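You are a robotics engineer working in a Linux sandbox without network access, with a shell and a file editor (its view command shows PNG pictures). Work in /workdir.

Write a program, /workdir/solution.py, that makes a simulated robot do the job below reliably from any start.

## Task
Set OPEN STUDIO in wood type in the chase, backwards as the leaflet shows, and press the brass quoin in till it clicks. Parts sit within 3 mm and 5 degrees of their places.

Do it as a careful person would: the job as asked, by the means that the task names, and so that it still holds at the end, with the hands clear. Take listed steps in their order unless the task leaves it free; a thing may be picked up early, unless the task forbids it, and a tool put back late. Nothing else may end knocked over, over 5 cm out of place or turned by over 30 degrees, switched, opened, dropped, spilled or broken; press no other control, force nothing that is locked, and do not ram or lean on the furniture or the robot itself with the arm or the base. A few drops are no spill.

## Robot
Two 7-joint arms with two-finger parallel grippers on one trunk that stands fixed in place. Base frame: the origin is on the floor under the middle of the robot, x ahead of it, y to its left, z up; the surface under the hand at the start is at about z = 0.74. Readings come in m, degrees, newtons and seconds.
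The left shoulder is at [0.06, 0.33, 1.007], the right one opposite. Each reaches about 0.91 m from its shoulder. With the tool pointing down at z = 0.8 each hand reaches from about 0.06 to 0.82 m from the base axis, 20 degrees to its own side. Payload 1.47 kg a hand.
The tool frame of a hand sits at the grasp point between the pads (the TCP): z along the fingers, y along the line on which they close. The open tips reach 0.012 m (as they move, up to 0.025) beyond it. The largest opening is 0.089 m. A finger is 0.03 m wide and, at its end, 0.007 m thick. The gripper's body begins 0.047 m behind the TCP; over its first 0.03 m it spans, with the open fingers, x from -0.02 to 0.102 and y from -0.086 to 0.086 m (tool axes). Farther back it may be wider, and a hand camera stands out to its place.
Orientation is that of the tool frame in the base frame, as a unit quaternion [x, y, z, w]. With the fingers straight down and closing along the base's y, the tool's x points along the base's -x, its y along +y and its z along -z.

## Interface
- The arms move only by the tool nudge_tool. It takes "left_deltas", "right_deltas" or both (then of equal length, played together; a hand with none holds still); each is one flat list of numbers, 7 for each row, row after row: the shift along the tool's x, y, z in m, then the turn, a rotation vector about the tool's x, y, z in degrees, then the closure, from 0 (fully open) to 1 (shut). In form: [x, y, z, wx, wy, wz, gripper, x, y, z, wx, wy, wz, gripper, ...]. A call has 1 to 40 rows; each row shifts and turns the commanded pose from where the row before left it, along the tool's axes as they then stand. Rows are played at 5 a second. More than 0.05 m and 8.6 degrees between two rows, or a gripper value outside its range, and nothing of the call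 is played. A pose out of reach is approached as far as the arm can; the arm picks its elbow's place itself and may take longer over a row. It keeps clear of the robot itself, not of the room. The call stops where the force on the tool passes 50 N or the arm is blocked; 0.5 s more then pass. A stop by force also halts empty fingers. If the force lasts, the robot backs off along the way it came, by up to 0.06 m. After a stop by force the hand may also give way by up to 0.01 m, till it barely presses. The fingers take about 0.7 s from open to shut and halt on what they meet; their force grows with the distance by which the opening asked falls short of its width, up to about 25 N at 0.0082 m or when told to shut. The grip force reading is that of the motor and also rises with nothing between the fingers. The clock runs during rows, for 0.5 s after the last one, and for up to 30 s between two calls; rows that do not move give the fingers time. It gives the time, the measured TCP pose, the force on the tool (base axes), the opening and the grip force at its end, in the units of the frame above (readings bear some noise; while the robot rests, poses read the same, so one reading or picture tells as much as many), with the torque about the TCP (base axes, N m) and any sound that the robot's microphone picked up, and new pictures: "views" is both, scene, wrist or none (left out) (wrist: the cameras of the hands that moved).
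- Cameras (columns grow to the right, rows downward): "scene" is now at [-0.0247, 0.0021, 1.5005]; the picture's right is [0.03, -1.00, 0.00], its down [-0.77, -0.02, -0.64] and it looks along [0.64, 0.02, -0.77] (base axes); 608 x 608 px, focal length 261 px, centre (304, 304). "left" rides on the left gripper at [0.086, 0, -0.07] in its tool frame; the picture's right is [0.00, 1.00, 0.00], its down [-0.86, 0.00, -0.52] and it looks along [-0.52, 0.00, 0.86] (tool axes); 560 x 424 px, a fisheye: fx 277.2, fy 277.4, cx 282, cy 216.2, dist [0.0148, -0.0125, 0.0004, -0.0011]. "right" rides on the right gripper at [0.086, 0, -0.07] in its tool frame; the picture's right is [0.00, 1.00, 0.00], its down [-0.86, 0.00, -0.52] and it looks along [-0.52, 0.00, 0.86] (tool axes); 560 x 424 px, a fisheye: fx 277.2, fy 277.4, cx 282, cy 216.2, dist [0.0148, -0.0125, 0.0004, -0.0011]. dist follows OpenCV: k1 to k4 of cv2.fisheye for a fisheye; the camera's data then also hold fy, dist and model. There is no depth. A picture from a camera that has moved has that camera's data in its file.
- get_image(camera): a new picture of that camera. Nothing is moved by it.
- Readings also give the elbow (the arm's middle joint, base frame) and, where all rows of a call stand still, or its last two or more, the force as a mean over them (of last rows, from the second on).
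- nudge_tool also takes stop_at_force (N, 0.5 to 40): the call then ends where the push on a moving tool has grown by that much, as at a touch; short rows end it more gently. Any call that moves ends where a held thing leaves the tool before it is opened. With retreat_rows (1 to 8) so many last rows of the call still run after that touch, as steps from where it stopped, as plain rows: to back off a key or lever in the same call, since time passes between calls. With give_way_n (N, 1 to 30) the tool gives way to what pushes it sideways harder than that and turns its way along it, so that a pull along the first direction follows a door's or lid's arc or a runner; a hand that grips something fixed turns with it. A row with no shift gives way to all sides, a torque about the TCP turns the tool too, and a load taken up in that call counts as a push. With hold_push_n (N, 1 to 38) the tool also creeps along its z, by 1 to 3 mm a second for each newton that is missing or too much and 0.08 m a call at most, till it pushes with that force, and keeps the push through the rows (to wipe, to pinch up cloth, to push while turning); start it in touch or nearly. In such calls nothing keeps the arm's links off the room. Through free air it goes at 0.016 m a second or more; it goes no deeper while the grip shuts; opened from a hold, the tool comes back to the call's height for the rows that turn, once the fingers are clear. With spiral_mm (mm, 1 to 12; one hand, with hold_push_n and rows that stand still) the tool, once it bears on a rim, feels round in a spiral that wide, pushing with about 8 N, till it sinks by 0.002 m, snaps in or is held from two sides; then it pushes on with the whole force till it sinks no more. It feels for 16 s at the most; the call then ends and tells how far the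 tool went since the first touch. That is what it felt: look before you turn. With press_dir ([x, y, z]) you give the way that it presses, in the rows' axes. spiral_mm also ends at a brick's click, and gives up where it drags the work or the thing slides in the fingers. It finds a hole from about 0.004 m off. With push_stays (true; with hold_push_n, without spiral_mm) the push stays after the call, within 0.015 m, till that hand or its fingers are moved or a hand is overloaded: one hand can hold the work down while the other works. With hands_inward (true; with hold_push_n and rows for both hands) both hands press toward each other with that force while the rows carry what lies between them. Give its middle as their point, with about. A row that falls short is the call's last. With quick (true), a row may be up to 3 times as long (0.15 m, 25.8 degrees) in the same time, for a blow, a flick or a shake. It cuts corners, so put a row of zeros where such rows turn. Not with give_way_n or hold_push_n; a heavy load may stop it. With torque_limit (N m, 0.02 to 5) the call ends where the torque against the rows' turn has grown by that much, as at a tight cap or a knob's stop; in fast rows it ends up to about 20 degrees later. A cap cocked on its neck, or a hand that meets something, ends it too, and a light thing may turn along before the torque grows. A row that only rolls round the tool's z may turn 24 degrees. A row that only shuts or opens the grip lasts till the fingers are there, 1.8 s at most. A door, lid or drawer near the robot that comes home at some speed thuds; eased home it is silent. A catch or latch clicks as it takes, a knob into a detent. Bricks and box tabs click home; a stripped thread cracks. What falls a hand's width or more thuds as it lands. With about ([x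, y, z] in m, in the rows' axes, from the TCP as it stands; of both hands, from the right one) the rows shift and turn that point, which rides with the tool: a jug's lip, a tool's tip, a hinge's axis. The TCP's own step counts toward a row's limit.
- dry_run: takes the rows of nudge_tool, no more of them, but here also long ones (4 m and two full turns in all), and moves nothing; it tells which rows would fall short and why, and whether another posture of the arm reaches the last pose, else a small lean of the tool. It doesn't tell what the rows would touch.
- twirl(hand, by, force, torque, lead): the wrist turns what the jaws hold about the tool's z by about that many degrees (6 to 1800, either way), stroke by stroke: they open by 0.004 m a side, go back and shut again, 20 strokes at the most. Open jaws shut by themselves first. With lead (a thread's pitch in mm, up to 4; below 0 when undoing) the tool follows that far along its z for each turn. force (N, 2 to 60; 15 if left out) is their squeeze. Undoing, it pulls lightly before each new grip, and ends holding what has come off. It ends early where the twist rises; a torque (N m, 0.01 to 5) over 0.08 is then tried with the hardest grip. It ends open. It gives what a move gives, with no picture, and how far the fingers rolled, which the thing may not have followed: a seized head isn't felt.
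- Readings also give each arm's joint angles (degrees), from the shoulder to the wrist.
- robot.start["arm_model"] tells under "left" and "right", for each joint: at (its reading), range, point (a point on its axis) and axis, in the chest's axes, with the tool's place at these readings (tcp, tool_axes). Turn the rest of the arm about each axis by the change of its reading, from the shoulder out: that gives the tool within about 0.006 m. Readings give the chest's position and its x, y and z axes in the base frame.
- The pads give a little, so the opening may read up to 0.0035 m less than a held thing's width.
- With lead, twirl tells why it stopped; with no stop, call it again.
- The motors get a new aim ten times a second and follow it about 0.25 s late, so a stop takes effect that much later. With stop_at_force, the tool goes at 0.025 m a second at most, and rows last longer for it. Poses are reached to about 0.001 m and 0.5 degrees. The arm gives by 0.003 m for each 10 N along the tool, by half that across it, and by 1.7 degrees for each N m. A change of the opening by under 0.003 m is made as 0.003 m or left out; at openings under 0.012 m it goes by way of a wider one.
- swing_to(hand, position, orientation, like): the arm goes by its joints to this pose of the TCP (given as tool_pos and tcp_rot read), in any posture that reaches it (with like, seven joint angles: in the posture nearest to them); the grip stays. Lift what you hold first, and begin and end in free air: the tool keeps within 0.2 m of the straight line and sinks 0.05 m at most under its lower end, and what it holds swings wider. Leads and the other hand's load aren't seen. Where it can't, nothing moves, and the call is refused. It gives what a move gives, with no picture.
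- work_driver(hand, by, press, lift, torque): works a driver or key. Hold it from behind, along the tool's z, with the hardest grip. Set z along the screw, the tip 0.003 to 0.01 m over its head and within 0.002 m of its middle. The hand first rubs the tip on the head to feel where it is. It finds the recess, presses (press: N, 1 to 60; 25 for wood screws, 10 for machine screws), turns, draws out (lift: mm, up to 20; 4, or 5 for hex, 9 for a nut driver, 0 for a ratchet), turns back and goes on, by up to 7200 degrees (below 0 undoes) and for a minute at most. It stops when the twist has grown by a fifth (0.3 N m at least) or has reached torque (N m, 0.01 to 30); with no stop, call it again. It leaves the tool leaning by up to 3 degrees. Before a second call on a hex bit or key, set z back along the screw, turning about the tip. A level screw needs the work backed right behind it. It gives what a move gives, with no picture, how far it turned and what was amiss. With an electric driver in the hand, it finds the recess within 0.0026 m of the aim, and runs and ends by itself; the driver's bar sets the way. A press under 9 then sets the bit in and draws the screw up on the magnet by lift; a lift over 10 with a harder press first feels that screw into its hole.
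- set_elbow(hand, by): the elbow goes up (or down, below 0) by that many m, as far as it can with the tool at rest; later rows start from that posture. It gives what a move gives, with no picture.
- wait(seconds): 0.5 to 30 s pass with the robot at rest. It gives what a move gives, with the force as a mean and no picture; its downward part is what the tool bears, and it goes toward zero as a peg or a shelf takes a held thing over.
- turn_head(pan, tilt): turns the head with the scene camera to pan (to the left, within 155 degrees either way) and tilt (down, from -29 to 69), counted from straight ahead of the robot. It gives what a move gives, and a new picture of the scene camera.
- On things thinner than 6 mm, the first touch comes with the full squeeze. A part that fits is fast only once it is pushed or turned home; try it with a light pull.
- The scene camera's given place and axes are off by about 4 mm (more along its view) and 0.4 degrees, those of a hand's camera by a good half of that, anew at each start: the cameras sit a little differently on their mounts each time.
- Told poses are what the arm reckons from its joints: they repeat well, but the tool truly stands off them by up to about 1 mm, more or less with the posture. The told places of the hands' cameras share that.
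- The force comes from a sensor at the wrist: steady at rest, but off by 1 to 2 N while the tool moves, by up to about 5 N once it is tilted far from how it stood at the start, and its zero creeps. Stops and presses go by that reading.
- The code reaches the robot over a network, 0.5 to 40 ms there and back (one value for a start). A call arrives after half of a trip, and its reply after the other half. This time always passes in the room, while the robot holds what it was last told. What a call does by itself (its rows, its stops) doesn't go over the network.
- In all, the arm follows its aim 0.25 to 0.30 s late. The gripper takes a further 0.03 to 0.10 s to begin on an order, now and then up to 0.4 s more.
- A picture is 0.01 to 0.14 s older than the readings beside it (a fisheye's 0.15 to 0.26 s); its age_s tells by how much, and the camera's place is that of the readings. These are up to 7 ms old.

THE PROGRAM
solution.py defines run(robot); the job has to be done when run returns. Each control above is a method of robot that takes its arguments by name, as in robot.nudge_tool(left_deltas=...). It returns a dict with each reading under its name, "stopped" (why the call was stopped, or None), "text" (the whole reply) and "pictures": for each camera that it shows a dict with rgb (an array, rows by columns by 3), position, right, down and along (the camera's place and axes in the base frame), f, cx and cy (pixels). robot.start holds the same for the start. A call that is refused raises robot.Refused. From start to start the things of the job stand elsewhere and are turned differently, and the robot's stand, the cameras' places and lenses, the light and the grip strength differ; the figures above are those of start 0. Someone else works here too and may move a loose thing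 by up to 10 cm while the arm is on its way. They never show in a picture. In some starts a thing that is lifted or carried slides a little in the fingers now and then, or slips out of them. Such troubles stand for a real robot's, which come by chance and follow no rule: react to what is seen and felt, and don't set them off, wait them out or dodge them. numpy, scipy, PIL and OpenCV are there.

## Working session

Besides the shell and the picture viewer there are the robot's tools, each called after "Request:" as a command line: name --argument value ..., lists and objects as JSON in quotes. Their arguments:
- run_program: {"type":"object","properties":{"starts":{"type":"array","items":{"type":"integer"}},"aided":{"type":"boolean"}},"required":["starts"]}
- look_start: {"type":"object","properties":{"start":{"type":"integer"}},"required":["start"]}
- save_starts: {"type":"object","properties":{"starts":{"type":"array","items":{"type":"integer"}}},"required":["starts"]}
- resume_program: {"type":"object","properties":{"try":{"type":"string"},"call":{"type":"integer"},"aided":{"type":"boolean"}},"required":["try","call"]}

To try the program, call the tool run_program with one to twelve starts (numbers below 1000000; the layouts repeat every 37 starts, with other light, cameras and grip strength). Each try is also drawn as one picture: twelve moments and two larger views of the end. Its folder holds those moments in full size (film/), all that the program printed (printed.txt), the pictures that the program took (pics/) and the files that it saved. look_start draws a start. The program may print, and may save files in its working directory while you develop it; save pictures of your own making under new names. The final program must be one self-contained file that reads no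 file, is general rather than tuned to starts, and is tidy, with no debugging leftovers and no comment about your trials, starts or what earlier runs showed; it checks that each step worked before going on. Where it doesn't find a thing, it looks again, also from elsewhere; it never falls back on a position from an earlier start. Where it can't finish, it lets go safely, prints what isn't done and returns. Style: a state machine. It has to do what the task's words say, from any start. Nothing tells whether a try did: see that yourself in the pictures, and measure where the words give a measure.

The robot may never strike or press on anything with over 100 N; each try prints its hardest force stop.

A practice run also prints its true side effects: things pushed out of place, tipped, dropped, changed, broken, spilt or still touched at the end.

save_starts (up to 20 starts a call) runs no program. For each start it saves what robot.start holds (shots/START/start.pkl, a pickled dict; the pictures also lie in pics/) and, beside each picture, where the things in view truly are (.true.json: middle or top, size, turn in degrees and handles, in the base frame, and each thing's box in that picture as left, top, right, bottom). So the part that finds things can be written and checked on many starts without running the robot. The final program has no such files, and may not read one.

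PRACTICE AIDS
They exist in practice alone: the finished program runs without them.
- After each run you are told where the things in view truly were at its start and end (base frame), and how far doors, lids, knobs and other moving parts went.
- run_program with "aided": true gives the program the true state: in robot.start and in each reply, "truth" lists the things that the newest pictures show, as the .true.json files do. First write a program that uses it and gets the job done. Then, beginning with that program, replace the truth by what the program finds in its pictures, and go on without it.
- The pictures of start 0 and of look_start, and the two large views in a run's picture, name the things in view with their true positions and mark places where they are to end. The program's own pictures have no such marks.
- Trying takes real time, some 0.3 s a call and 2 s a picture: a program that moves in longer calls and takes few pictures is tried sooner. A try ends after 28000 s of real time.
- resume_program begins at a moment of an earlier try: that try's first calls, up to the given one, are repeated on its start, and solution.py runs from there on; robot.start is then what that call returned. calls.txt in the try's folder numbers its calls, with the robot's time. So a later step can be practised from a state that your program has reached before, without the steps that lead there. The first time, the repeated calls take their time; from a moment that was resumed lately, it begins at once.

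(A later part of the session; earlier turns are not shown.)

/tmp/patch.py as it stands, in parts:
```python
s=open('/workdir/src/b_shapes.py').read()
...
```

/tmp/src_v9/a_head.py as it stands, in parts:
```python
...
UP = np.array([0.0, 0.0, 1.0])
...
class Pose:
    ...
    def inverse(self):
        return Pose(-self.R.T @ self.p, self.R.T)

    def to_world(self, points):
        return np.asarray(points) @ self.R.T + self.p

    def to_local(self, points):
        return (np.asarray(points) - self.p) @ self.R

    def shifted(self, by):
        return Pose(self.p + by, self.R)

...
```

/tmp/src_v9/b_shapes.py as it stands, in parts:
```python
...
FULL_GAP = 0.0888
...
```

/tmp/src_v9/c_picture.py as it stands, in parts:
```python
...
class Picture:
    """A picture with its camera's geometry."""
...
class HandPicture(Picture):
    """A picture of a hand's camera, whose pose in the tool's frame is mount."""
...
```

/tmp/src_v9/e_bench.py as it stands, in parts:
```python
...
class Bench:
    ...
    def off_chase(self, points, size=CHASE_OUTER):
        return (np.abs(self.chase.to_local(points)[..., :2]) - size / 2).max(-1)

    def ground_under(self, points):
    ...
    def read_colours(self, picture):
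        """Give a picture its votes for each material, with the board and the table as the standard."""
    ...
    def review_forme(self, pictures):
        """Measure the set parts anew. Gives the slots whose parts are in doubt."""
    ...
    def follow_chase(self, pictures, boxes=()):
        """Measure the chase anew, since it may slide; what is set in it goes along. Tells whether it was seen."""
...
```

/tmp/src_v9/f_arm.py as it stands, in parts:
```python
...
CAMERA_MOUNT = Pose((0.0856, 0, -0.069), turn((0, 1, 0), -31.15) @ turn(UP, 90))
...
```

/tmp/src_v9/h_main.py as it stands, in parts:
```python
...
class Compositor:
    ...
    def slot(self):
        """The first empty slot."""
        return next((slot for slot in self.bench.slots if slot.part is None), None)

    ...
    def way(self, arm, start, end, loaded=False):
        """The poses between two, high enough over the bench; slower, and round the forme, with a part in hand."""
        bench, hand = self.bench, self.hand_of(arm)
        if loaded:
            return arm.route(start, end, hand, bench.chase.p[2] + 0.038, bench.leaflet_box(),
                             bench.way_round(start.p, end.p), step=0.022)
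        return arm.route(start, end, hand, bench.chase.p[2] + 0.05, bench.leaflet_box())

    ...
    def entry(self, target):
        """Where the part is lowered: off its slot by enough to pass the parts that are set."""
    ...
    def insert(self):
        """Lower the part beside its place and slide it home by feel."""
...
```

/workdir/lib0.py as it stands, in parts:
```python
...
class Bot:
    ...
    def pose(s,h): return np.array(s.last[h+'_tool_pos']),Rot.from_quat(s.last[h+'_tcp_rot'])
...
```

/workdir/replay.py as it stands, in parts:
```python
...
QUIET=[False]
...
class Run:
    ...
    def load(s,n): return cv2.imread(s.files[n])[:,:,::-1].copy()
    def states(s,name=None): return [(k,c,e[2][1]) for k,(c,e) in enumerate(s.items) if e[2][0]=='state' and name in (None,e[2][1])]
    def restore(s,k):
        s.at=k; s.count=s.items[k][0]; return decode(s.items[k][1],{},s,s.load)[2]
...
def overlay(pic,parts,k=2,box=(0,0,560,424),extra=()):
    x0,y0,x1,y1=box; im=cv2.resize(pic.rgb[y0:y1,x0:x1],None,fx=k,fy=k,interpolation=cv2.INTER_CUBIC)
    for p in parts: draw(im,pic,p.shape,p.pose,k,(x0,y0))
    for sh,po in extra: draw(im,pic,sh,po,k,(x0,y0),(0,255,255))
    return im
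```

View /tmp/o.png

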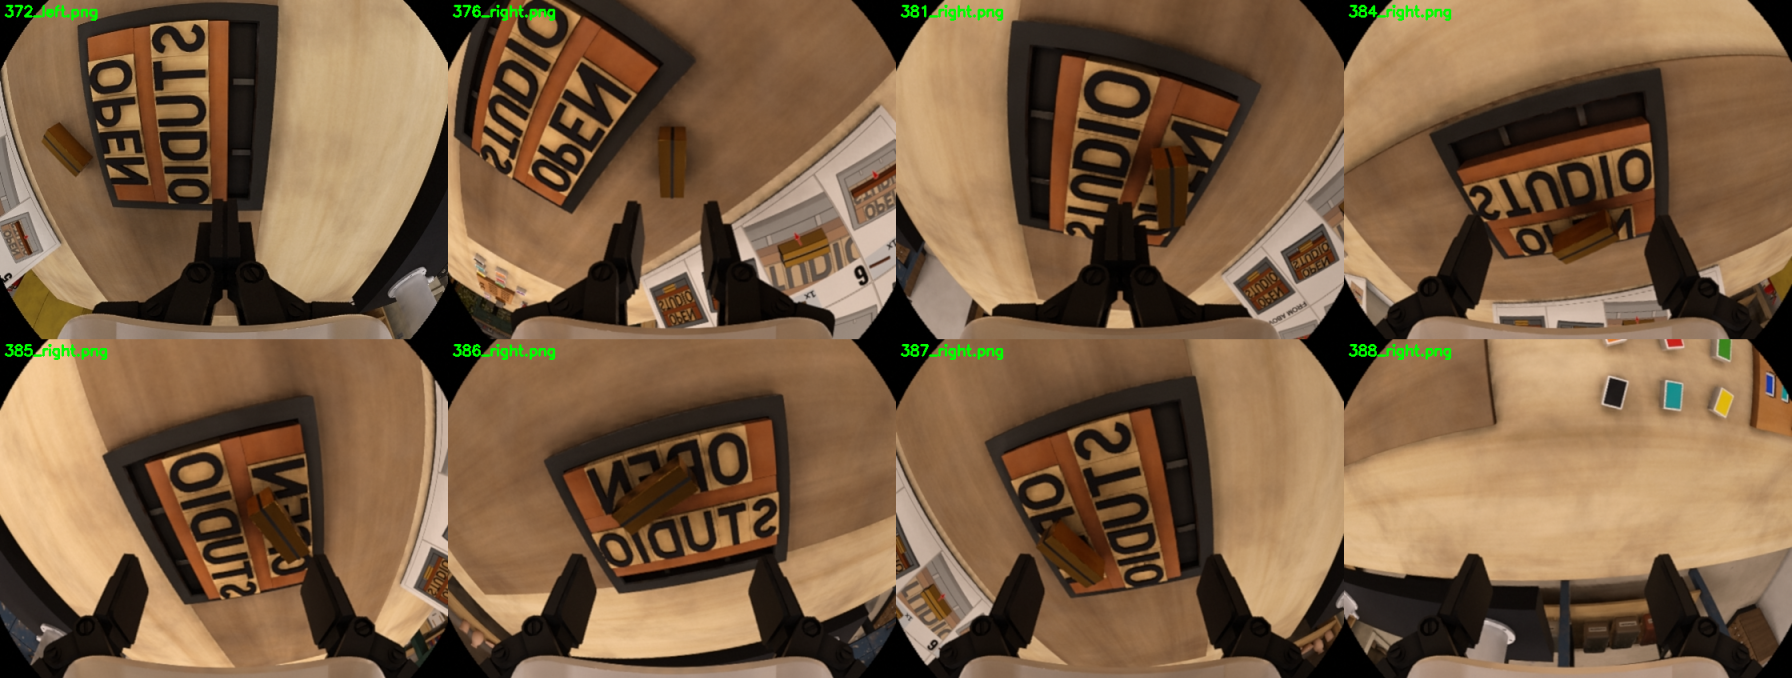

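```bash
cd /workdir; cat src/y_fault.py; cat src/c_picture.py; sed -n 1,106p src/e_bench.py; cat runs/026_start63/pics/381_right.json runs/026_start63/pics/376_right.json
```

```text
FAULT = dict(rng=None, done=set())


def drop_hook(self, name):
    if FAULT['rng'] is None:
        FAULT['rng'] = np.random.default_rng(int(abs(self.robot.start['left_tool_pos'][0]) * 1e4) + SEED)
    rng = FAULT['rng']
    if name == 'carry' and self.slot not in FAULT['done']:
        FAULT['done'].add(self.slot)
        if rng.random() < CHANCE.get(self.slot.kind, CHANCE['']):
            share, width = min(rng.random() * 1.3, 1), self.plan.width

            def fault(call, kw):
                if call != 'nudge_tool':
                    return kw
                self.robot.fault = None
                key = self.plan.arm.name + '_deltas'
                rows = np.array(kw[key]).reshape(-1, 7)[:34]
                k = int(share * (len(rows) - 1))
                rows = np.vstack([rows, np.zeros((6, 7))])[:k + 6]
                rows[:, 6] = 1
                rows[k:k + 2, 6] = 1 - (width + 0.004) / FULL_GAP
                rows[k + 3:, :6] = 0
                dbg('INJECT drop', self.slot.kind, share, show=True)
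                return {**kw, key: rows.ravel().tolist()}
            self.robot.fault = fault
    if name == 'insert' and self.slot.kind == 'quoin' and 'quoin' not in FAULT['done'] and False:
        FAULT['done'].add('quoin')
        off = rng.choice([-1, 1]) * rng.uniform(2, 3) * MM
        self.held.p += self.plan.arm.pose.R.T @ self.bench.chase.R[:, 0] * off
        dbg('INJECT quoin offset', off * 1000, show=True)


SEED, CHANCE = 5, {"": 0.2, "stick": 0.5, "quoin": 0.5}
HOOKS.append(drop_hook)


def stick_hook(self, name):
    rng = FAULT['rng']
    if name == 'insert' and self.slot.kind == 'stick':
        n = self.tries[self.slot, 'inject']
        self.tries[self.slot, 'inject'] += 1
        if n == 0 and rng.random() < 0.7:
            off = rng.choice([-1, 1]) * rng.uniform(2.5, 6) * MM
            self.held.p += self.plan.arm.pose.R.T @ self.bench.chase.R[:, 0] * off
            dbg('INJECT stick offset', -off * 1000, show=True)


HOOKS.append(stick_hook)
# ---------------------------------------------------------------- pictures

# A colour is (lightness, red over green, green over blue) in logarithms, taken against the board's.
# Each material: its range of lightness; mean, slope with lightness and spread of either hue; its weight.
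COLOURS = ((DARK, (-2.4, -0.6), (-0.05, 0.00, 0.060), (-0.14, 0.00, 0.130), 1.0),
           (DARK, (-0.6, -0.1), (-0.11, 0.00, 0.045), (-0.22, 0.00, 0.080), 0.3),
           (PALE, (-1.0, 0.55), (0.020, -0.17, 0.030), (0.155, -0.17, 0.055), 0.5),
           (PALE, (-1.6, -0.7), (0.120, -0.16, 0.055), (0.270, -0.10, 0.060), 0.3),
           (PALE, (-1.4, -0.7), (0.075, 0.00, 0.030), (0.160, 0.00, 0.050), 0.15),
           (RED, (-1.8, 0.15), (0.240, -0.14, 0.060), (0.230, -0.08, 0.090), 0.5),
           (BRASS, (-1.7, 0.20), (0.040, -0.22, 0.070), (0.500, -0.15, 0.160), 0.7),
           (GROUND, (-0.6, 0.80), (-0.01, -0.15, 0.024), (-0.005, -0.10, 0.036), 1.0))
TABLE_COLOUR = np.array([0.44, -0.10, -0.055])


def colour_of(rgb):
    red, green, blue = np.moveaxis(np.log(rgb + 8.0), -1, 0)
    return np.stack([(red + green + blue) / 3, red - green, green - blue], -1)


def material_shares(colour):
    """For each material, how likely each pixel is to show it."""
    light = colour[..., 0]
    shares = np.zeros((5, *light.shape), np.float32)
    for material, (low, high), *hues, weight in COLOURS:
        a, b = ((colour[..., k + 1] - mean - slope * light) / spread for k, (mean, slope, spread) in enumerate(hues))
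        misfit = (a * a + b * b - 1.2 * a * b) / 0.64 + ((light - np.clip(light, low, high)) / 0.12) ** 2
        shares[material] += weight / (hues[0][2] * hues[1][2]) * (1 + misfit / 8) ** -5
    return shares / (shares.sum(0) + 0.15)


class Picture:
    """A picture with its camera's geometry."""

    def __init__(self, data):
        self.rgb = np.asarray(data['rgb'])
        axes = np.column_stack([data['right'], data['down'], data['along']])
        self.camera = Pose(data['position'], Rotation.from_matrix(axes).as_matrix())
        self.focal = np.array([data['f'], data.get('fy', data['f'])], float)
        self.centre = np.array([data['cx'], data['cy']], float)
        self.dist = data.get('dist')
        self.clear = np.ones(self.rgb.shape[:2], np.float32)

    def shows(self, uv):
        return sample(self.clear, uv) > 0.99

    def bend(self, angle):
        k, a2 = self.dist, angle * angle
        return angle * (1 + a2 * (k[0] + a2 * (k[1] + a2 * (k[2] + a2 * k[3]))))

    def project(self, points):
        local = self.camera.to_local(points)
        across, depth = local[..., :2], local[..., 2:]
        if self.dist is None:
            return self.centre + self.focal * across / np.maximum(depth, 1e-3)
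        radius = np.sqrt(across[..., :1] ** 2 + across[..., 1:] ** 2) + 1e-9
        angle = np.minimum(np.arctan2(radius, depth), 1.6)
        return self.centre + self.focal * across * (self.bend(angle) / radius)

    def rays(self, uv):
        across = (np.asarray(uv, float) - self.centre) / self.focal
        radius = np.linalg.norm(across, axis=-1, keepdims=True) + 1e-9
        angle = radius.copy()
        for _ in range(3):
            angle *= radius / self.bend(angle)
        return np.concatenate([across / radius * np.sin(angle), np.cos(angle)], -1) @ self.camera.R.T

    def on_level(self, uv, z):
        rays = self.rays(uv)
        return self.camera.p + rays * (z - self.camera.p[2]) / np.minimum(rays[..., 2:], -0.05)


class HandPicture(Picture):
    """A picture of a hand's camera, whose pose in the tool's frame is mount."""

    def __init__(self, data, tool, gap, mount):
        super().__init__(data)
        self.tool, self.mount = tool, mount
        self.camera = tool @ mount
        self.smooth = cv2.GaussianBlur(self.rgb.astype(np.float32), (0, 0), 0.7)
        self.clear = self.clear_of_hand(gap)
        light = self.smooth.mean(2)
        grain = np.abs(light[:, 2:] - light[:, :-2]) / (light[:, 1:-1] + 25)
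        self.grain = max(float(np.median(grain[self.clear[:, 1:-1] > 0])), 0.003)
        self.warmth = self.shares = self.bare = self.votes = None

    def take_standard(self, board_colour):
        """Sort the pixels into materials, given the colour that the board has in this picture."""
        colour = (colour_of(self.smooth) - board_colour).astype(np.float32)
        self.warmth = colour[..., 1] + colour[..., 2]
        self.shares = material_shares(colour)
        self.bare = (self.shares[DARK] < 0.5) * (self.warmth > -0.38).astype(np.float32)
        self.votes = 2 * self.shares[:GROUND] - 1
        self.votes[PALE] += 0.5 * self.shares[GROUND]

    def clear_of_hand(self, gap):
        """Mask of the pixels that neither the hand nor the lens's rim covers."""
        clear = np.zeros(self.rgb.shape[:2], np.uint8)
        cv2.circle(clear, tuple(int(v) for v in self.centre), int(1.04 * self.focal[0]), 1, -1)
        clear[:2] = clear[365:] = clear[:, :2] = clear[:, -2:] = 0
        y, z = gap / 2, tip_reach(gap) - 1 * MM
        for s in (-1, 1):
            for width, outline in (
                    (0.0155, [(y, z), (y + FINGER_TIP, z), (y + FINGER_TIP, z - 0.04), (y, z - 0.04)]),
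                    (0.010, [(y, z - 0.005), (y + 0.013, z - 0.005), (y + 0.013, z - 0.04), (y, z - 0.04)]),
                    (0.015, [(y + 0.001, z - 0.037), (y + 0.016, z - 0.037), (y + 0.04, z - 0.05),
                             (y + 0.04, z - 0.07), (0.015, -0.06)])):
                corners = [(x * width, s * a, b) for x in (-1, 1) for a, b in outline]
                points = np.vstack([np.linspace(a, b, 5) for a, b in itertools.combinations(corners, 2)])
                hull = cv2.convexHull(np.round(self.project(self.tool.to_world(points))).astype(np.int32))
                cv2.fillConvexPoly(clear, hull, 0)
        return cv2.erode(clear, np.ones((5, 5), np.uint8)).astype(np.float32)

    def nearest_edges(self, uv, normal, polarity, reach):
        """Offsets (px) to the likeliest edge along each normal, and how distinct that is (0 to 1)."""
        steps = np.arange(-int(2 * reach) - 3, int(2 * reach) + 4) * 0.5
        line = uv[:, None] + steps[:, None] * normal[:, None]
        aside = normal[:, None, ::-1] * (-1, 1)
        profile = sample(self.smooth, np.stack([line - aside, line, line + aside])).mean(0)
        change = profile[:, 4:] - profile[:, :-4]
        size = np.where(polarity[:, None] != 0, np.maximum(polarity[:, None] * change.mean(2), 0),
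                        np.sqrt(np.mean(change ** 2 + 3 * (change - change.mean(2, keepdims=True)) ** 2, 2)))
        contrast = size / (profile[:, 2:-2].mean(2) + 25)
        floor = np.where(polarity != 0, 0.2, 0.03 + 3 * self.grain)[:, None]
        distinct = contrast ** 2 / (contrast ** 2 + floor ** 2)
        before, here, after = size[:, :-2], size[:, 1:-1], size[:, 2:]
        offsets = steps[3:-3]
        merit = (here >= before) * (here > after) * distinct[:, 1:-1] * np.exp(-(offsets / reach) ** 2)
        rows, best = np.arange(len(uv)), merit.argmax(1)
        before, here, after = before[rows, best], here[rows, best], after[rows, best]
        fine = 0.25 * (after - before) / np.maximum(2 * here - before - after, 1e-6)
        return offsets[best] + np.clip(fine, -0.25, 0.25), (merit[rows, best] > 0) * distinct[rows, best + 1]




# ------------------------------------------------------ what is on the bench

CHASE_OUTER = np.array([191, 166]) * MM
CHASE_INNER = np.array([159, 134]) * MM
CHASE_FLOOR, CHASE_WALL = 4 * MM, 10 * MM
RIB_SIZE, RIB_PLACE = np.array([6, 17, 4]) * MM, 32 * MM
BOARD_SIZE = np.array([0.8, 0.3, 0.012])
LEAFLET_SIZE, LEAFLET_LEAN = np.array([0.42, 0.30]), 18
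RIGHT, AHEAD = np.eye(3)[:2]
BACK_OFF = 3 * MM
SAME_BOTH_WAYS = ('O', 'N', 'S', 'I', 'spacer', 'stick', 'quoin')
FAMILIES = (((DARK, PALE), tuple(LETTER_WIDTHS)), ((RED,), ('spacer', 'stick')), ((BRASS,), ('quoin',)))
FACES_UP = [np.eye(3), turn((0, 1, 0), 90), turn((0, 1, 0), -90),
            turn((1, 0, 0), 90), turn((1, 0, 0), -90), turn((0, 1, 0), 180)]


def slab_shape(size, low, high, spacing):
    shape = Shape((*size, high - low))
    shape.add_box((*-size / 2, low), (*size / 2, high), spacing)
    return shape


CHASE = slab_shape(CHASE_OUTER, -CHASE_FLOOR, CHASE_WALL - 1.1 * MM, 2 * MM)      # its rim is bevelled
BOARD = slab_shape(BOARD_SIZE[:2], -BOARD_SIZE[2], 0, 5 * MM)


def find_slab(pictures, size, z, hollow=(0, 0)):
    """Where a dark, level rectangle or frame lies in the pictures, and how well it matches."""
    step, rim = 4 * MM, 0.03
    xs, ys = np.arange(0.1, 1.25, step), np.arange(-0.9, 0.9, step)
    grid = np.stack(np.meshgrid(xs, ys, [z], indexing='ij'), -1)[:, :, 0]
    tone = total = 0
    for picture in pictures:
        uv = picture.project(grid)
        colour = colour_of(sample(picture.rgb.astype(np.float32), uv))
        weight = (picture.shows(uv) + 1e-4) / np.linalg.norm(grid - picture.camera.p, axis=-1) ** 8
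        tone += weight * (colour @ (0.5, 1, 1) if size[0] < 0.3 else colour[..., 0])
        total += weight
    best = (-1, None)
    for yaw in range(-120, -59, 3):
        axes = turn(UP, yaw)[:2, :2]
        reach = np.ceil(np.abs(axes) @ (size / 2 + rim) / step).astype(int)
        cells = np.abs(np.stack(np.meshgrid(*[np.arange(-n, n + 1) * step for n in reach], indexing='ij'), -1) @ axes)
        outside = (cells - size / 2).max(-1)
        counts = (outside < rim) & (2 * cells >= hollow).any(-1)
        match = np.nan_to_num(cv2.matchTemplate((tone / total).astype(np.float32), (outside > 0).astype(np.float32),
                                                cv2.TM_CCOEFF_NORMED, mask=counts.astype(np.float32)), posinf=0)
        peak = np.unravel_index(match.argmax(), match.shape)
        if match[peak] > best[0]:
            best = (match[peak], Pose(grid[tuple(peak + reach)], turn(UP, yaw)))
    return best


def box_distance(points, box):
    """How far points lie outside a box (pose, half size); below 0 inside."""
    beyond = np.abs(box[0].to_local(points)) - box[1]
    return np.linalg.norm(np.maximum(beyond, 0), axis=-1) + np.minimum(beyond.max(-1), 0)


def levelled(R):
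    """The nearest axes of which one stands straight up."""
    k = np.abs(R[2]).argmax()
    axis = R[:, k] * np.sign(R[2, k])
    return turn(np.cross(axis, UP), angle_between(axis, UP)) @ R


def slant(R):
    """The angle by which a block is off lying on one of its faces."""
    return np.degrees(np.arccos(min(np.abs(R[2]).max(), 1)))


def colour_evidence(shape, places, axes, pictures, boxes=()):
    """For many poses: the area (mm2) whose colour speaks for the shape less that against, and all its area."""
    evidence, area, views = np.zeros((3, len(places)))
    points = places[:, None] + shape.spot @ axes.transpose(0, 2, 1)
    for picture in pictures:
        sight = np.einsum('ki,kij->kj', unit(picture.camera.p - places), axes)
        weight = np.maximum(sight @ shape.normal.T, 0) * shape.area
        which, spot = np.nonzero(weight)
        weight, seen = weight[which, spot], points[which, spot]
        u, v = np.clip(np.round(picture.project(seen)), 0, np.array(picture.clear.shape[::-1]) - 1).astype(int).T
        clear = picture.clear[v, u] * ~hidden(seen, picture.camera.p, boxes)
        evidence += np.bincount(which, weight * clear * picture.votes[shape.material[spot], v, u], len(places))
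        shown = np.bincount(which, weight * clear, len(places))
        area += shown
        views += shown / np.bincount(which, weight, len(places))
    views = np.maximum(views, 0.7)
    return evidence / views, area / views


def slit_evidence(pose, pictures, boxes):
    """How clearly pictures show a quoin's slit, grey in the brass, where a pose has it (1), or show none there (-1)."""
    total = 0.0
    for picture in pictures:
        points = pose.to_world(SLIT.edges_from(pose.to_local(picture.camera.p))[1])
        uv = picture.project(points[:, None] + np.outer(np.arange(-5, 5.1, 0.5) * MM, pose.R[:, 1]))
        yellow = sample(picture.smooth, uv) @ (1, 0, -1)
        contrast = 1 - yellow[:, 6:15].min(1) / np.maximum(np.minimum(yellow[:, :3].mean(1), yellow[:, -3:].mean(1)), 8)
        sharpness = np.clip(np.linalg.norm(uv[:, -1] - uv[:, 0], axis=1) / 10 - 0.4, 0, 1)
        weight = sharpness * picture.shows(uv).all(1) * ~hidden(points, picture.camera.p, boxes)
        total += weight @ np.clip(contrast / 0.15 - 1, -1, 1)
    return np.tanh(total / 20)


{"position": [0.566, 0.0317, 0.9014], "right": [0.979, 0.2036, 0.0039], "down": [0.1568, -0.7653, 0.6243], "along": [0.1301, -0.6106, -0.7812], "f": 277.2, "cx": 282.0, "cy": 216.2, "fy": 277.4, "dist": [0.0148, -0.0125, 0.0004, -0.0011], "model": "fisheye", "age_s": 0.205}{"position": [0.6463, 0.034, 0.9093], "right": [0.7688, 0.6394, -0.0048], "down": [0.5022, -0.5993, 0.6234], "along": [0.3957, -0.4817, -0.7819], "f": 277.2, "cx": 282.0, "cy": 216.2, "fy": 277.4, "dist": [0.0148, -0.0125, 0.0004, -0.0011], "model": "fisheye", "age_s": 0.208}
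```

```bash
cd /workdir; sed -n 50,215p src/f_arm.py; sed -n 1,75p src/d_fit.py; sed -n 84,140p src/d_fit.py; grep -n "^CHASE_\|^BACK_OFF\|^RIGHT\|^AHEAD\|^LETTER\|^BOARD_SIZE" src/*.py
```

```text
def stacked(poses):
    return np.array([pose.p for pose in poses]), np.array([pose.R for pose in poses])


def line(start, end, step):
    """Poses from start (left out) to end, no more than a step or 4 degrees apart."""
    spin = Rotation.from_matrix(end.R @ start.R.T).as_rotvec()
    count = int(max(np.linalg.norm(end.p - start.p) / step, np.degrees(np.linalg.norm(spin)) / 4)) + 1
    return [Pose(start.p + t * (end.p - start.p), Rotation.from_rotvec(t * spin).as_matrix() @ start.R)
            for t in np.arange(1, count + 1) / count]


class Arm:
    """One arm: its readings, what it can reach, and its moves."""

    def __init__(self, robot, name):
        self.robot, self.name = robot, name
        self.side = 1 if name == 'left' else -1
        self.shoulder = np.array(robot.start['chest position']) + (0.06, 0.33 * self.side, 0)
        place = self.shoulder + (0.30, 0.12 * self.side, 0.043)
        self.rest = Pose(place, tool_axes(self.bearing(place) + 60 * self.side))
        self.mount = CAMERA_MOUNT
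        self.closure = 0.0
        self.clicks = 0
        self.read(robot.start)

    def read(self, reply):
        self.reply = reply
        self.pose = Pose(reply[self.name + '_tool_pos'], Rotation.from_quat(reply[self.name + '_tcp_rot']).as_matrix())
        self.gap, self.force = reply[self.name + '_finger_gap'], np.array(reply[self.name + '_contact_force'])
        self.swivel, self.roll = reply[self.name + '_joint angles'][2::4]
        self.clicks += len(re.findall(r'heard:.*(?:snap|click)', reply.get('text', '')))

    def bearing(self, place):
        return np.degrees(np.arctan2(place[1] - self.shoulder[1], place[0] - self.shoulder[0]))

    def stretch(self, places, axes):
        """The distance from shoulder to wrist, and the angle that the last joint has left to its stop."""
        back = np.einsum('...i,...ij->...j', self.shoulder - places, axes) + (0, 0, 0.247)
        across = np.hypot(back[..., 0], back[..., 1])
        return np.hypot(back[..., 2], across - 0.076), np.degrees(np.arccos(back[..., 0] / across))

    def strain(self, places, axes):
        """A cost for holding the tool at poses; infinite beyond reach."""
        stretch, spare = self.stretch(places, axes)
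        cost = (25 * np.maximum(stretch - 0.59, 0) + 10 * np.maximum(0.26 - stretch, 0)
                + 0.03 * np.maximum(35 - spare, 0))
        return np.where((stretch < LONGEST_STRETCH) & (stretch > 0.17) & (spare > 14), cost, np.inf)

    def angles_at(self, pose):
        """The tool's angles, with the yaw counted as the last joint has to turn for it."""
        angles, bearing = tool_angles(pose.R), self.bearing(pose.p)
        if pose is self.pose:
            angles[0] += 360 * round((bearing + self.side * (self.roll + 180) - angles[0]) / 360)
        else:
            angles[0] = bearing + self.side * (self.side * (angles[0] - bearing) % 360)
        return angles

    def route(self, start, end, hand, floor, wall, corners=(), step=0.04):
        """Poses from start to end that keep the hand above a floor and off a box.

        They pass the corners if these are in reach, and the hand turns nearer in if it must.
        """
        first, last = self.angles_at(start), self.angles_at(end)
        room = min(0.02, clearance(*stacked([start, end]), hand, [wall]).min() - 0.002)
        routes = []
        for via, pull in itertools.product((corners, ()), (0, 0.04, 0.08, 0.13, 0.2)):
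            inward = [p - pull * unit((p - self.shoulder) * (1, 0.4, 0)) for p in (start.p, end.p)]
            turning = np.array([inward[0], *via, inward[1]])
            gone = np.cumsum([0, *np.linalg.norm(np.diff(turning, axis=0), axis=1) + 1e-6])
            stops = [(start.p, first), *zip(turning, first + np.outer(gone / gone[-1], last - first)), (end.p, last)]
            poses = []
            for (p, a), (q, b) in zip(stops, stops[1:]):
                count = int(np.ceil(max(np.linalg.norm(q - p) / step, np.abs(b - a).sum() / 8) - 1e-6))
                poses += [Pose(p + t * (q - p), tool_axes(*(a + t * (b - a)))) for t in np.arange(1, count + 1) / count]
            poses = [pose.shifted(UP * max(0, floor - lowest(pose.p, pose.R, hand))) for pose in poses[:-1]] + [end]
            places, axes = stacked(poses)
            fault = (max(room - clearance(places, axes, hand, [wall]).min(), 0)
                     + max(self.stretch(places, axes)[0].max() - LONGEST_STRETCH - 0.002, 0))
            if fault == 0:
                return poses
            routes.append((fault, poses))
        return min(routes, key=lambda route: route[0])[1]

    def in_steps(self, poses):
        """The poses, with more put in where they lie over a row apart."""
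        steps = []
        for here, pose in zip([self.pose] + poses, poses):
            far = np.linalg.norm(pose.p - here.p) > 0.049 or np.trace(here.R.T @ pose.R) < 2.979
            steps += line(here, pose, 0.04) if far else [pose]
        return steps

    def rows(self, poses):
        """The argument that takes the tool from where it is through the poses."""
        rows = []
        for here, there in zip([self.pose] + poses, poses):
            spin = Rotation.from_matrix(here.R.T @ there.R).as_rotvec(degrees=True)
            rows += [float(v) for v in (*here.to_local(there.p), *spin, self.closure)]
        return {self.name + '_deltas': rows}

    def can_follow(self, poses):
        """Whether the robot reckons that the arm can go through the poses."""
        every = -(-len(poses) // 38)
        try:
            return 'fall short' not in self.robot.dry_run(**self.rows(poses[every - 1:-1:every] + poses[-1:]))['text']
        except self.robot.Refused:
            return True

    def follow(self, poses, opening=None, look=False, **options):
        """Go through the poses, passing over a few that are out of reach. Tells whether the move ran to its end."""
        if opening is not None:
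            self.closure = float(np.clip(1 - opening / FULL_GAP, 0, 1))
        if look:
            before = poses[-2] if len(poses) > 1 else self.pose
            poses = poses[:-1] + [Pose(0.25 * before.p + 0.75 * poses[-1].p, poses[-1].R)] + poses[-1:] * 3
        for _ in range(8):
            poses = self.in_steps(poses)
            views = 'wrist' if look and len(poses) <= 40 else 'none'
            self.read(self.robot.nudge_tool(**self.rows(poses[:40]), views=views, **options))
            short = re.search(r'out of reach.*?row (\d+)', self.reply['text'])
            if short: dbg('SHORT', short[1], len(poses), show=True)  # dbg
            poses = poses[int(short[1]) if short else 40:]
            if self.reply['stopped'] or not poses:
                break
        return not (self.reply['stopped'] or poses)

    def set_fingers(self, opening):
        self.closure = float(np.clip(1 - opening / FULL_GAP, 0, 1))
        self.read(self.robot.nudge_tool(**{self.name + '_deltas': [0.0] * 6 + [self.closure]}, views='none'))

    def feel(self, shift, force):
        """Shift the tool, slowly at the end, till it meets something."""
        end = self.pose.shifted(shift)
        near = end.shifted(-unit(shift) * min(8 * MM, np.linalg.norm(shift)))
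        if self.follow(line(self.pose, near, 1.2 * MM) + line(near, end, 0.6 * MM), stop_at_force=force):
            # The arm still aims at the end and would spring there once it's free: take that back.
            lag = (end.p - self.pose.p) @ unit(shift)
            if lag > 0.8 * MM:
                self.follow([self.pose.shifted(-lag * unit(shift))])

    def press(self, poses, force):
        """Go through the poses, pressing straight down."""
        self.follow(poses, hold_push_n=force, press_dir=(-UP @ self.pose.R).tolist())

    def swing_to_rest(self):
        """Go to the resting place with the elbow up, from any posture. A swing may dip, so it starts high."""
        if self.pose.p[2] < self.rest.p[2] - 0.12:
            self.follow([Pose((*self.pose.p[:2], self.rest.p[2] - 0.11), self.pose.R)])
        joints = [-self.side * float(self.bearing(self.rest.p)), -30, 0, 130, 0, 70, -120]
        try:
            self.read(self.robot.swing_to(hand=self.name, position=self.rest.p.tolist(), like=joints,
                                          orientation=Rotation.from_matrix(self.rest.R).as_quat().tolist()))
        except self.robot.Refused:
            self.follow([self.rest])

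    def shot(self):
        """The picture that came with the last move, or a new one, and the tool's pose for it."""
        if self.name not in self.reply.get('pictures', {}) or self.reply['stopped']:
            self.follow([self.pose], look=True)
        return self.reply['pictures'][self.name], self.pose
# ------------------------------------------------------ fitting to pictures

def hidden(points, eye, boxes):
    """Which points lie behind one of the boxes (pose, half size), seen from the eye."""
    covered = np.zeros(len(points), bool)
    for pose, half in boxes:
        start = pose.to_local(eye)
        way = pose.to_local(points) - start + 1e-12
        a, b = (-half - start) / way, (half - start) / way
        enter, leave = np.minimum(a, b).max(1), np.maximum(a, b).min(1)
        covered |= (enter < leave) & (enter < 0.985) & (leave > 0)
    return covered


def measure_edges(shape, pose, picture, reach, boxes=(), masked=True):
    """For the shape's visible edge points: index, offset (px), distinctness and Jacobian."""
    eye = picture.camera.p
    index, local = shape.edges_from(pose.to_local(eye))
    points = pose.to_world(local)
    uv = picture.project(points)
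    if masked:
        keep = picture.shows(uv) & ~hidden(points, eye, boxes)
        index, points, uv = index[keep], points[keep], uv[keep]
    if len(index) < 6:
        return None
    slope = (picture.project(points[:, None] + 1e-4 * np.eye(3)) - uv[:, None]) / 1e-4
    tangent = np.einsum('nk,nkj->nj', shape.tangent[index] @ pose.R.T, slope)
    normal = unit(tangent[:, ::-1] * (-1, 1))
    gain = np.einsum('nkj,nj->nk', slope, normal)
    polarity = np.sign(np.sum(gain * (shape.to_light[index] @ pose.R.T), 1))
    scale = picture.focal[0] / np.linalg.norm(pose.p - eye)
    offset, distinct = picture.nearest_edges(uv, normal, polarity, np.clip(reach * scale, 1.5, 14))
    return index, offset, distinct, np.hstack([gain, np.cross(points - pose.p, gain)])


FREE = (0.02, 0.02, 0.02, 25, 25, 25)
LEVEL = (0.02, 0.02, 1e-5, 0.01, 0.01, 25)


def fit(shape, pose, pictures, freedom=FREE, reaches=(4, 3, 2, 1.5, 1, 1), boxes=(), axes=np.eye(3), masked=True):
    """Pull a pose onto the pictures' edges.

    freedom tells how far it may go along and about the given axes; reaches are
    the search widths of the rounds in mm.
    """
    basis = np.kron(np.eye(2), axes) * np.concatenate([freedom[:3], np.radians(freedom[3:])])
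    gone = np.zeros(6)
    for reach in reaches:
        found = [measure_edges(shape, pose, picture, reach * MM, boxes, masked) for picture in pictures]
        found = [m for m in found if m is not None]
        if not found:
            break
        _, offset, distinct, jacobian = (np.concatenate(column) for column in zip(*found))
        jacobian = jacobian @ basis
        step = np.zeros(6)
        for spread in (2 * reach, reach, max(0.6 * reach, 0.7)):
            weight = distinct ** 2 / (1 + ((offset - jacobian @ step) / spread) ** 2) ** 2
            weighted = jacobian.T * weight
            step = np.linalg.solve(weighted @ jacobian + np.eye(6), weighted @ offset - gone)
        gone += step
        move = basis @ step
        pose = Pose(pose.p + move[:3], Rotation.from_rotvec(move[3:]).as_matrix() @ pose.R)
    return pose


def edge_support(shape, pose, pictures, boxes=(), masked=True):
    """The share of the shape's visible edges that the pictures show, and how many points tell it."""
    found = [measure_edges(shape, pose, picture, 1.2 * MM, boxes, masked) for picture in pictures]
    values = [m[2] * np.exp(-(m[1] / 1.3) ** 2) for m in found if m is not None]
    if not values:
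        return 0.0, 0
    values = np.concatenate(values)
    return float(values.mean()), len(values)



src/b_shapes.py:152:LETTER_WIDTHS = dict(O=31, P=28, E=25, N=32, S=26, T=27, U=29, D=30, I=14)
src/e_bench.py:5:CHASE_OUTER = np.array([191, 166]) * MM
src/e_bench.py:6:CHASE_INNER = np.array([159, 134]) * MM
src/e_bench.py:7:CHASE_FLOOR, CHASE_WALL = 4 * MM, 10 * MM
src/e_bench.py:9:BOARD_SIZE = np.array([0.8, 0.3, 0.012])
src/e_bench.py:11:RIGHT, AHEAD = np.eye(3)[:2]
src/e_bench.py:12:BACK_OFF = 3 * MM
```

```bash
cd /workdir; cat > /tmp/top1.py <<'E'
import sys; sys.path.insert(0,'/workdir')
from replay import *
R=Run('025_start63')
k=[k for k,c,n in R.states('insert')][-1]
C=R.restore(k); b=C.bench; arm=C.arms[1]
def pic(n):
    d=json.load(open(f'/workdir/runs/026_start63/pics/{n}_right.json')); d['rgb']=cv2.imread(f'/workdir/runs/026_start63/pics/{n}_right.png')[:,:,::-1].copy()
    p=HandPicture(d,Picture(d).camera@CAMERA_MOUNT.inverse(),FULL_GAP,arm.mount); b.read_colours(p); return p
P=[pic(n) for n in (384,385,386,387)]
if __name__=='__main__':
    print(C.slot.kind,b.loose,b.follow_chase(P)); d=b.review_forme(P); print([s.kind for s in d])
    ims=[]
    for p in P:
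        m=(np.einsum('kij,kc->ijc',p.shares,np.array([(0,0,0),(255,255,160),(255,0,0),(0,160,255),(120,120,120)]))).astype(np.uint8)
        ims.append(np.vstack([overlay(p,b.in_forme,1),m]))
    cv2.imwrite('/tmp/o.png',np.hstack(ims)[:,:,::-1])
E
python3 /tmp/top1.py; cat > /tmp/route_c.py <<'E'
import sys; sys.path.insert(0,'/workdir')
from replay import *
QUIET[0]=True
import os
tot=over=0
for f in sorted(glob.glob('/workdir/runs/01[5-9]*/record.pkl')+glob.glob('/workdir/runs/02*/record.pkl')):
    name=f.split('/')[-2]; R=Run(name)
    for k,c,n in R.states('carry'):
        import replay
        R.load=lambda n: np.zeros((424,560,3),np.uint8)
        C=R.restore(k); b=C.bench; arm=C.plan.arm
        if not b.in_forme or b.off_chase(arm.pose.p)<0: continue
        above=C.entry(C.plan.goal).shifted(0.029*UP)@C.held.inverse()
        poses=C.way(arm,arm.pose,above,loaded=True)
        pts=np.array([p.to_world(C.held.p) for p in poses])
        o=np.sum(b.ground_under(pts)>b.chase.p[2]+0.012); tot+=1
        if o: over+=1; print(name,c,C.slot.kind,arm.name,b.chase.to_local(arm.pose.p)*1000,o,len(poses),flush=True)
print(over,tot)
E
time python3 /tmp/route_c.py
```

```text
< truncated: earlier output is in /tmp/bash_jobs.1000/70ea5748b676/stdout >
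99] 1 19
015_start12 197 U right [150.   188.39  69.19] 1 18
015_start12 252 I right [148.85  50.79  70.73] 1 14
015_start12 290 stick right [ 57.81 176.59  72.35] 13 25
015_start19 78 E right [104.97 205.44  68.12] 1 31
015_start19 172 T right [ 28.79 163.23  69.23] 7 25
015_start19 189 U right [273.02 -34.66  69.28] 1 14
015_start42 300 I right [ 349.16 -127.8    57.69] 1 19
015_start43 75 E right [339.02 -49.82  64.77] 1 17
015_start43 114 spacer right [ 333.98 -122.5    57.17] 1 23
015_start43 254 O right [-45.82 137.78  69.43] 5 13
015_start49 89 E right [355.06  56.21  65.28] 1 19
015_start49 210 U right [126.36 113.67  69.19] 1 15
015_start49 257 I right [147.09  49.61  71.06] 1 14
015_start56 88 E right [104.51 202.43  66.48] 1 31
015_start56 179 T right [ 27.68 163.12  69.89] 7 25
015_start56 197 U right [353.58 -18.08  69.35] 1 18
016_start40 100 E right [106.65 182.05  65.6 ] 1 17
016_start79 305 I right [ 343.99 -130.38   58.36] 1 19
016_start86 83 E right [353.26  56.53  65.19] 1 19
016_start86 95 E right [298.86  40.92  64.69] 1 16
016_start86 141 spacer right [238.74  97.58  69.31] 2 20
016_start86 223 U right [151.64 188.77  70.25] 1 18
016_start86 280 I right [147.37  52.08  70.04] 1 14
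016_start86 316 stick right [ 57.82 175.5   74.1 ] 13 25
016_start93 81 E right [104.28 206.6   68.29] 7 34
016_start93 193 T right [ 27.84 162.32  69.7 ] 7 25
016_start93 213 U right [272.44 -34.66  69.6 ] 1 14
017_start39 97 E right [111.   179.66  65.61] 1 17
017_start39 337 I right [203.65 174.83  70.12] 3 27
017_start40 124 E right [106.97 181.07  64.96] 1 17
017_start40 308 U right [392.03 -22.84  69.65] 1 19
017_start40 440 O right [150.44  58.47  69.11] 1 15
017_start41 61 P right [ 84.83 174.39  65.04] 9 33
017_start41 80 E right [371.47  91.51  66.03] 1 20
017_start41 92 E right [295.22  65.48  64.23] 1 16
017_start41 242 U right [383.02 -51.41  69.94] 1 19
017_start41 281 D right [-47.68 130.19  69.5 ] 3 8
017_start41 300 I right [313.47 -25.3   70.64] 1 18
017_start45 77 E right [142.33  67.25  64.85] 3 27
017_start45 263 U right [263.26  48.12  70.24] 1 15
017_start46 173 spacer right [ 32.86 186.22  70.21] 1 22
017_start46 265 U right [254.21 156.94  70.35] 1 18
017_start46 330 I right [374.03 -41.04  68.87] 1 20
017_start46 385 O right [398.15  15.04  69.77] 1 23
017_start48 151 E right [338.64 -26.78  64.73] 3 23
017_start48 334 U right [ 362.72 -127.14   58.75] 1 18
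017_start48 384 I right [352.81  88.53  68.97] 1 22
017_start48 450 O right [134.79 -77.65  70.18] 7 28
018_start38 303 U right [293.32 -83.52  69.4 ] 2 25
018_start38 345 I left [ 134.81 -154.13   58.32] 1 14
018_start39 89 E right [111.6  179.2   65.26] 1 17
018_start39 101 E right [109.   132.01  65.95] 1 15
018_start39 307 I right [202.81 175.76  70.76] 2 27
018_start39 327 O right [342.86  98.35  69.34] 1 22
018_start40 132 E right [102.86 182.18  64.78] 1 17
018_start40 337 U right [391.54 -21.54  69.  ] 1 19
018_start40 407 I right [ 146.41 -128.7    57.22] 1 11
018_start40 430 I left [ 126.74 -186.45   56.82] 1 16
018_start40 449 O right [200.01 173.06  72.4 ] 2 21
018_start40 461 O right [156.27  78.74  69.4 ] 1 16
018_start44 94 E right [307.97 -85.31  65.72] 1 17
018_start44 106 E right [204.56 -49.44  66.32] 1 12
018_start44 152 spacer right [377.3   38.42  68.83] 2 23
018_start44 164 spacer right [168.19  16.67  69.33] 1 13
018_start44 288 I right [355.59 -47.97  70.01] 1 19
018_start45 79 E right [142.38  67.28  65.06] 3 27
018_start45 263 U right [179.37  68.88  69.99] 1 13
018_start50 303 U right [190.72 158.75  70.2 ] 1 17
018_start50 351 I right [156.9   16.67  69.82] 1 13
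018_start50 399 O right [209.84   0.49  69.42] 2 15
018_start50 429 stick right [ 63.27 176.22  74.34] 9 28
019_start41 68 P right [ 85.05 174.3   64.99] 9 33
019_start41 85 E right [371.84  90.74  64.24] 1 20
019_start41 388 U right [382.79 -51.33  70.51] 1 19
019_start41 405 D right [-49.45 131.33  70.61] 3 8
019_start41 430 D right [176.05  61.1   69.04] 1 14
Still running in the background as job /tmp/bash_jobs.1000/70ea5748b676 (pid 12236).
```

View /tmp/o.png

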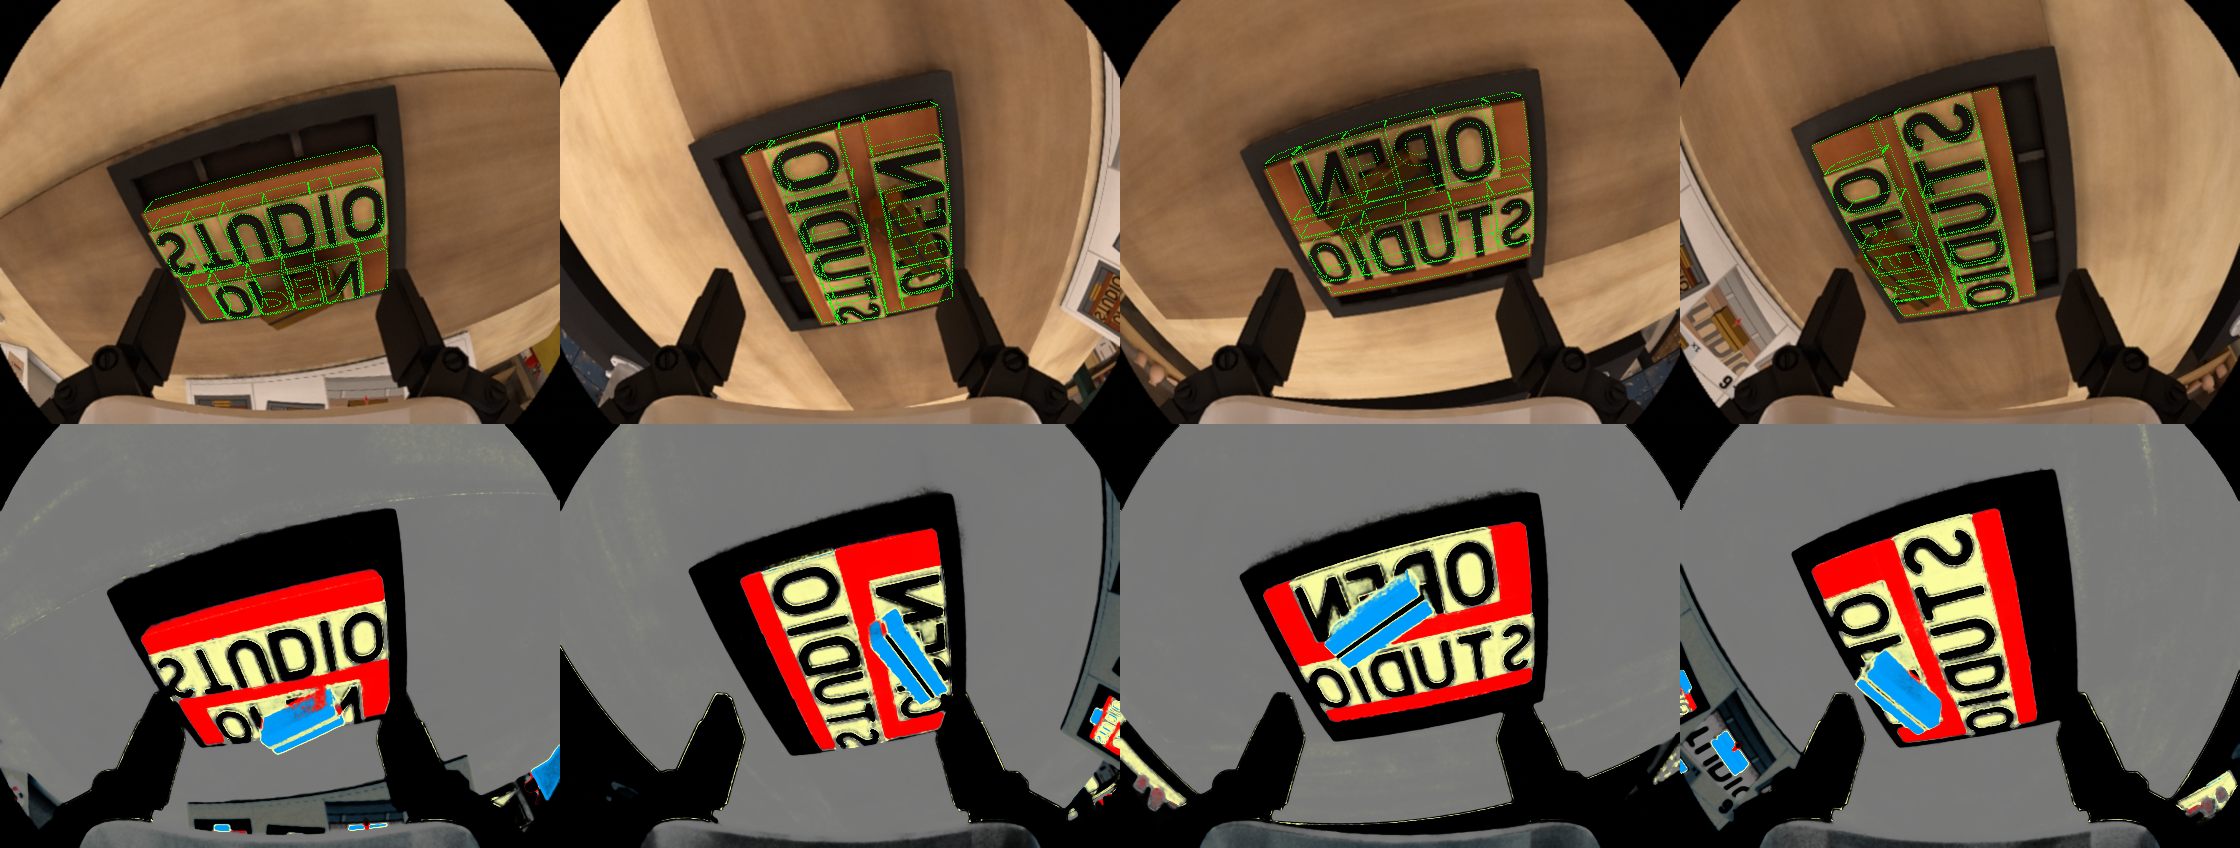

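```bash
cd /workdir; kill -- -$(cat /tmp/bash_jobs.1000/70ea5748b676/pid); head -3 /tmp/bash_jobs.1000/70ea5748b676/stdout; sed -n 1,75p src/b_shapes.py; sed -n 150,230p src/b_shapes.py; sed -n 1,22p src/a_head.py
```

```text
  follow 0.35 1283
  follow 0.36 1288
quoin [] False
# ------------------------------------------------------------------ shapes

DARK, PALE, RED, BRASS, GROUND = range(5)
CORNERS = np.array(list(itertools.product((-1, 1), repeat=3)), float)


def along(a, b, spacing, inset=0.0):
    """Evenly spread points between a and b, and their direction."""
    a, b = np.array(a, float), np.array(b, float)
    way = unit(b - a)
    a, b = a + inset * way, b - inset * way
    n = max(2, int(round(np.linalg.norm(b - a) / spacing)))
    return a + np.outer((np.arange(n) + 0.5) / n, b - a), way


class Shape:
    """Edge points to fit to pictures, and face points of known colour."""

    def __init__(self, size):
        self.half = np.array(size, float) / 2
        self.body = np.zeros((1, 3)), self.half[None]      # middles and half sizes of its boxes
        self.edge = np.zeros((0, 3))
        self.tangent = np.zeros((0, 3))
        self.beside = np.zeros((0, 2, 3))      # normals of the two faces at an edge
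        self.to_light = np.zeros((0, 3))       # at the rim of a dark mark: the way out of it
        self.relief = 0.0
        self.spot = np.zeros((0, 3))
        self.normal = np.zeros((0, 3))
        self.area = np.zeros(0)
        self.material = np.zeros(0, int)

    def add_edges(self, points, tangent, normal_a, normal_b, to_light=(0, 0, 0)):
        def each(v):
            return np.broadcast_to(np.array(v, float), points.shape)
        self.edge = np.vstack([self.edge, points])
        self.tangent = np.vstack([self.tangent, each(tangent)])
        self.beside = np.vstack([self.beside, np.stack([each(normal_a), each(normal_b)], 1)])
        self.to_light = np.vstack([self.to_light, each(to_light)])

    def add_box(self, low, high, spacing):
        middle, half = (np.array(low) + high) / 2, (np.array(high) - low) / 2
        axes = np.eye(3)
        for k, sa, sb in itertools.product(range(3), (-1, 1), (-1, 1)):
            a, b = sa * axes[(k + 1) % 3], sb * axes[(k + 2) % 3]
            ends = [middle + half * (a + b + s * axes[k]) for s in (-1, 1)]
            self.add_edges(*along(*ends, spacing, inset=1 * MM), a, b)

    def add_faces(self, low, high, material, spacing):
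        """Spots on a box's faces; spacing is that on its top and that on the others."""
        middle, half = (np.array(low) + high) / 2, (np.array(high) - low) / 2
        for normal in np.vstack([np.eye(3), -np.eye(3)]):
            counts = np.where(normal, 1, np.clip(np.round(2 * half / spacing[int(normal[2] < 1)]), 1, 24))
            grid = np.array(list(itertools.product(*[(2 * np.arange(n) + 1) / n - 1 for n in counts])))
            self.spot = np.vstack([self.spot, middle + half * (grid + normal)])
            self.normal = np.vstack([self.normal, np.tile(normal, (len(grid), 1))])
            self.area = np.append(self.area, np.full(len(grid), np.prod(2 * half[normal == 0] / MM) / len(grid)))
            self.material = np.append(self.material, np.full(len(grid), material))

    def edges_from(self, eye):
        """Indices and places of the edge points that face an eye (own frame)."""
        sight = unit(eye - self.edge)
        facing = np.einsum('nkj,nj->nk', self.beside, sight).max(1) > 0.12
        points = self.edge.copy()
        # A raised glyph has dark walls: where they face the eye, it ends at their foot.
        points[np.sum(self.to_light * sight, 1) > 0, 2] -= self.relief
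        return np.flatnonzero(facing), points[facing]


def arc(x, y, radius, first, last):
    angles = np.radians(np.linspace(first, last, 16))
    return [(x + radius * np.cos(a), y + radius * np.sin(a)) for a in angles]


def glyph_strokes(letter):
    """Centre lines (mm) of a letter's strokes, mirrored as on the type's face."""


LETTER_WIDTHS = dict(O=31, P=28, E=25, N=32, S=26, T=27, U=29, D=30, I=14)
SHAPES = {letter: letter_shape(letter, width * MM) for letter, width in LETTER_WIDTHS.items()}
SHAPES.update(spacer=block_shape((20, 42, 18), RED), stick=block_shape((157, 14, 18), RED), quoin=quoin_shape())
SLIT = slit_shape(0)
STICK_ENDS, BEYOND_STICK = ends_shape(SHAPES['stick'], 0), ends_shape(SHAPES['stick'], 20 * MM)

FINGER_WIDTH, FINGER_TIP, FINGER_BACK, PAD_LENGTH = 30 * MM, 6.5 * MM, 14.5 * MM, 38 * MM
FULL_GAP = 0.0888


def tip_reach(gap):
    """How far the fingertips stand beyond the TCP; the fingers swing on links."""
    side = 0.03547 - (FULL_GAP - gap) / 2
    return np.sqrt(0.055 ** 2 - side ** 2) - 0.0297


def open_fingers_shape():
    """The outline of the open fingers as the hand's camera sees it (tool frame)."""
    shape = Shape((0.03, 0.1, 0.04))
    near, tip = (1, 0, 0), (0, 0, 1)
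    for s in (-1, 1):
        for a, b, out in (((11, 44.4, 10.5), (-12, 44.4, 10.5), tip),
                          ((-13.7, 44.4, 8), (-13.7, 44.4, -19), (-1, 0, 0)),
                          ((15, 47, 10.5), (15, 50.5, 10.5), tip),
                          ((15, 51.6, 9), (15, 51.6, -4), (0, s, 0))):
            ends = np.array([a, b]) * (1, s, 1) * MM
            shape.add_edges(*along(*ends, 0.8 * MM), near, near, out)
    return shape


"""Set OPEN STUDIO in wood type in the chase and lock it with the quoin.

Lengths are in metres and angles in degrees unless a name says otherwise.
The chase's frame has x to the right as the compositor sees it, y toward the
head of the forme and z up; a part that is set has the same axes.
"""
import collections
import functools
import itertools
import re

import cv2
import numpy as np
from scipy.spatial.transform import Rotation

MM = 0.001
UP = np.array([0.0, 0.0, 1.0])


def unit(v):
    return v / (np.linalg.norm(v, axis=-1, keepdims=True) + 1e-12)
```

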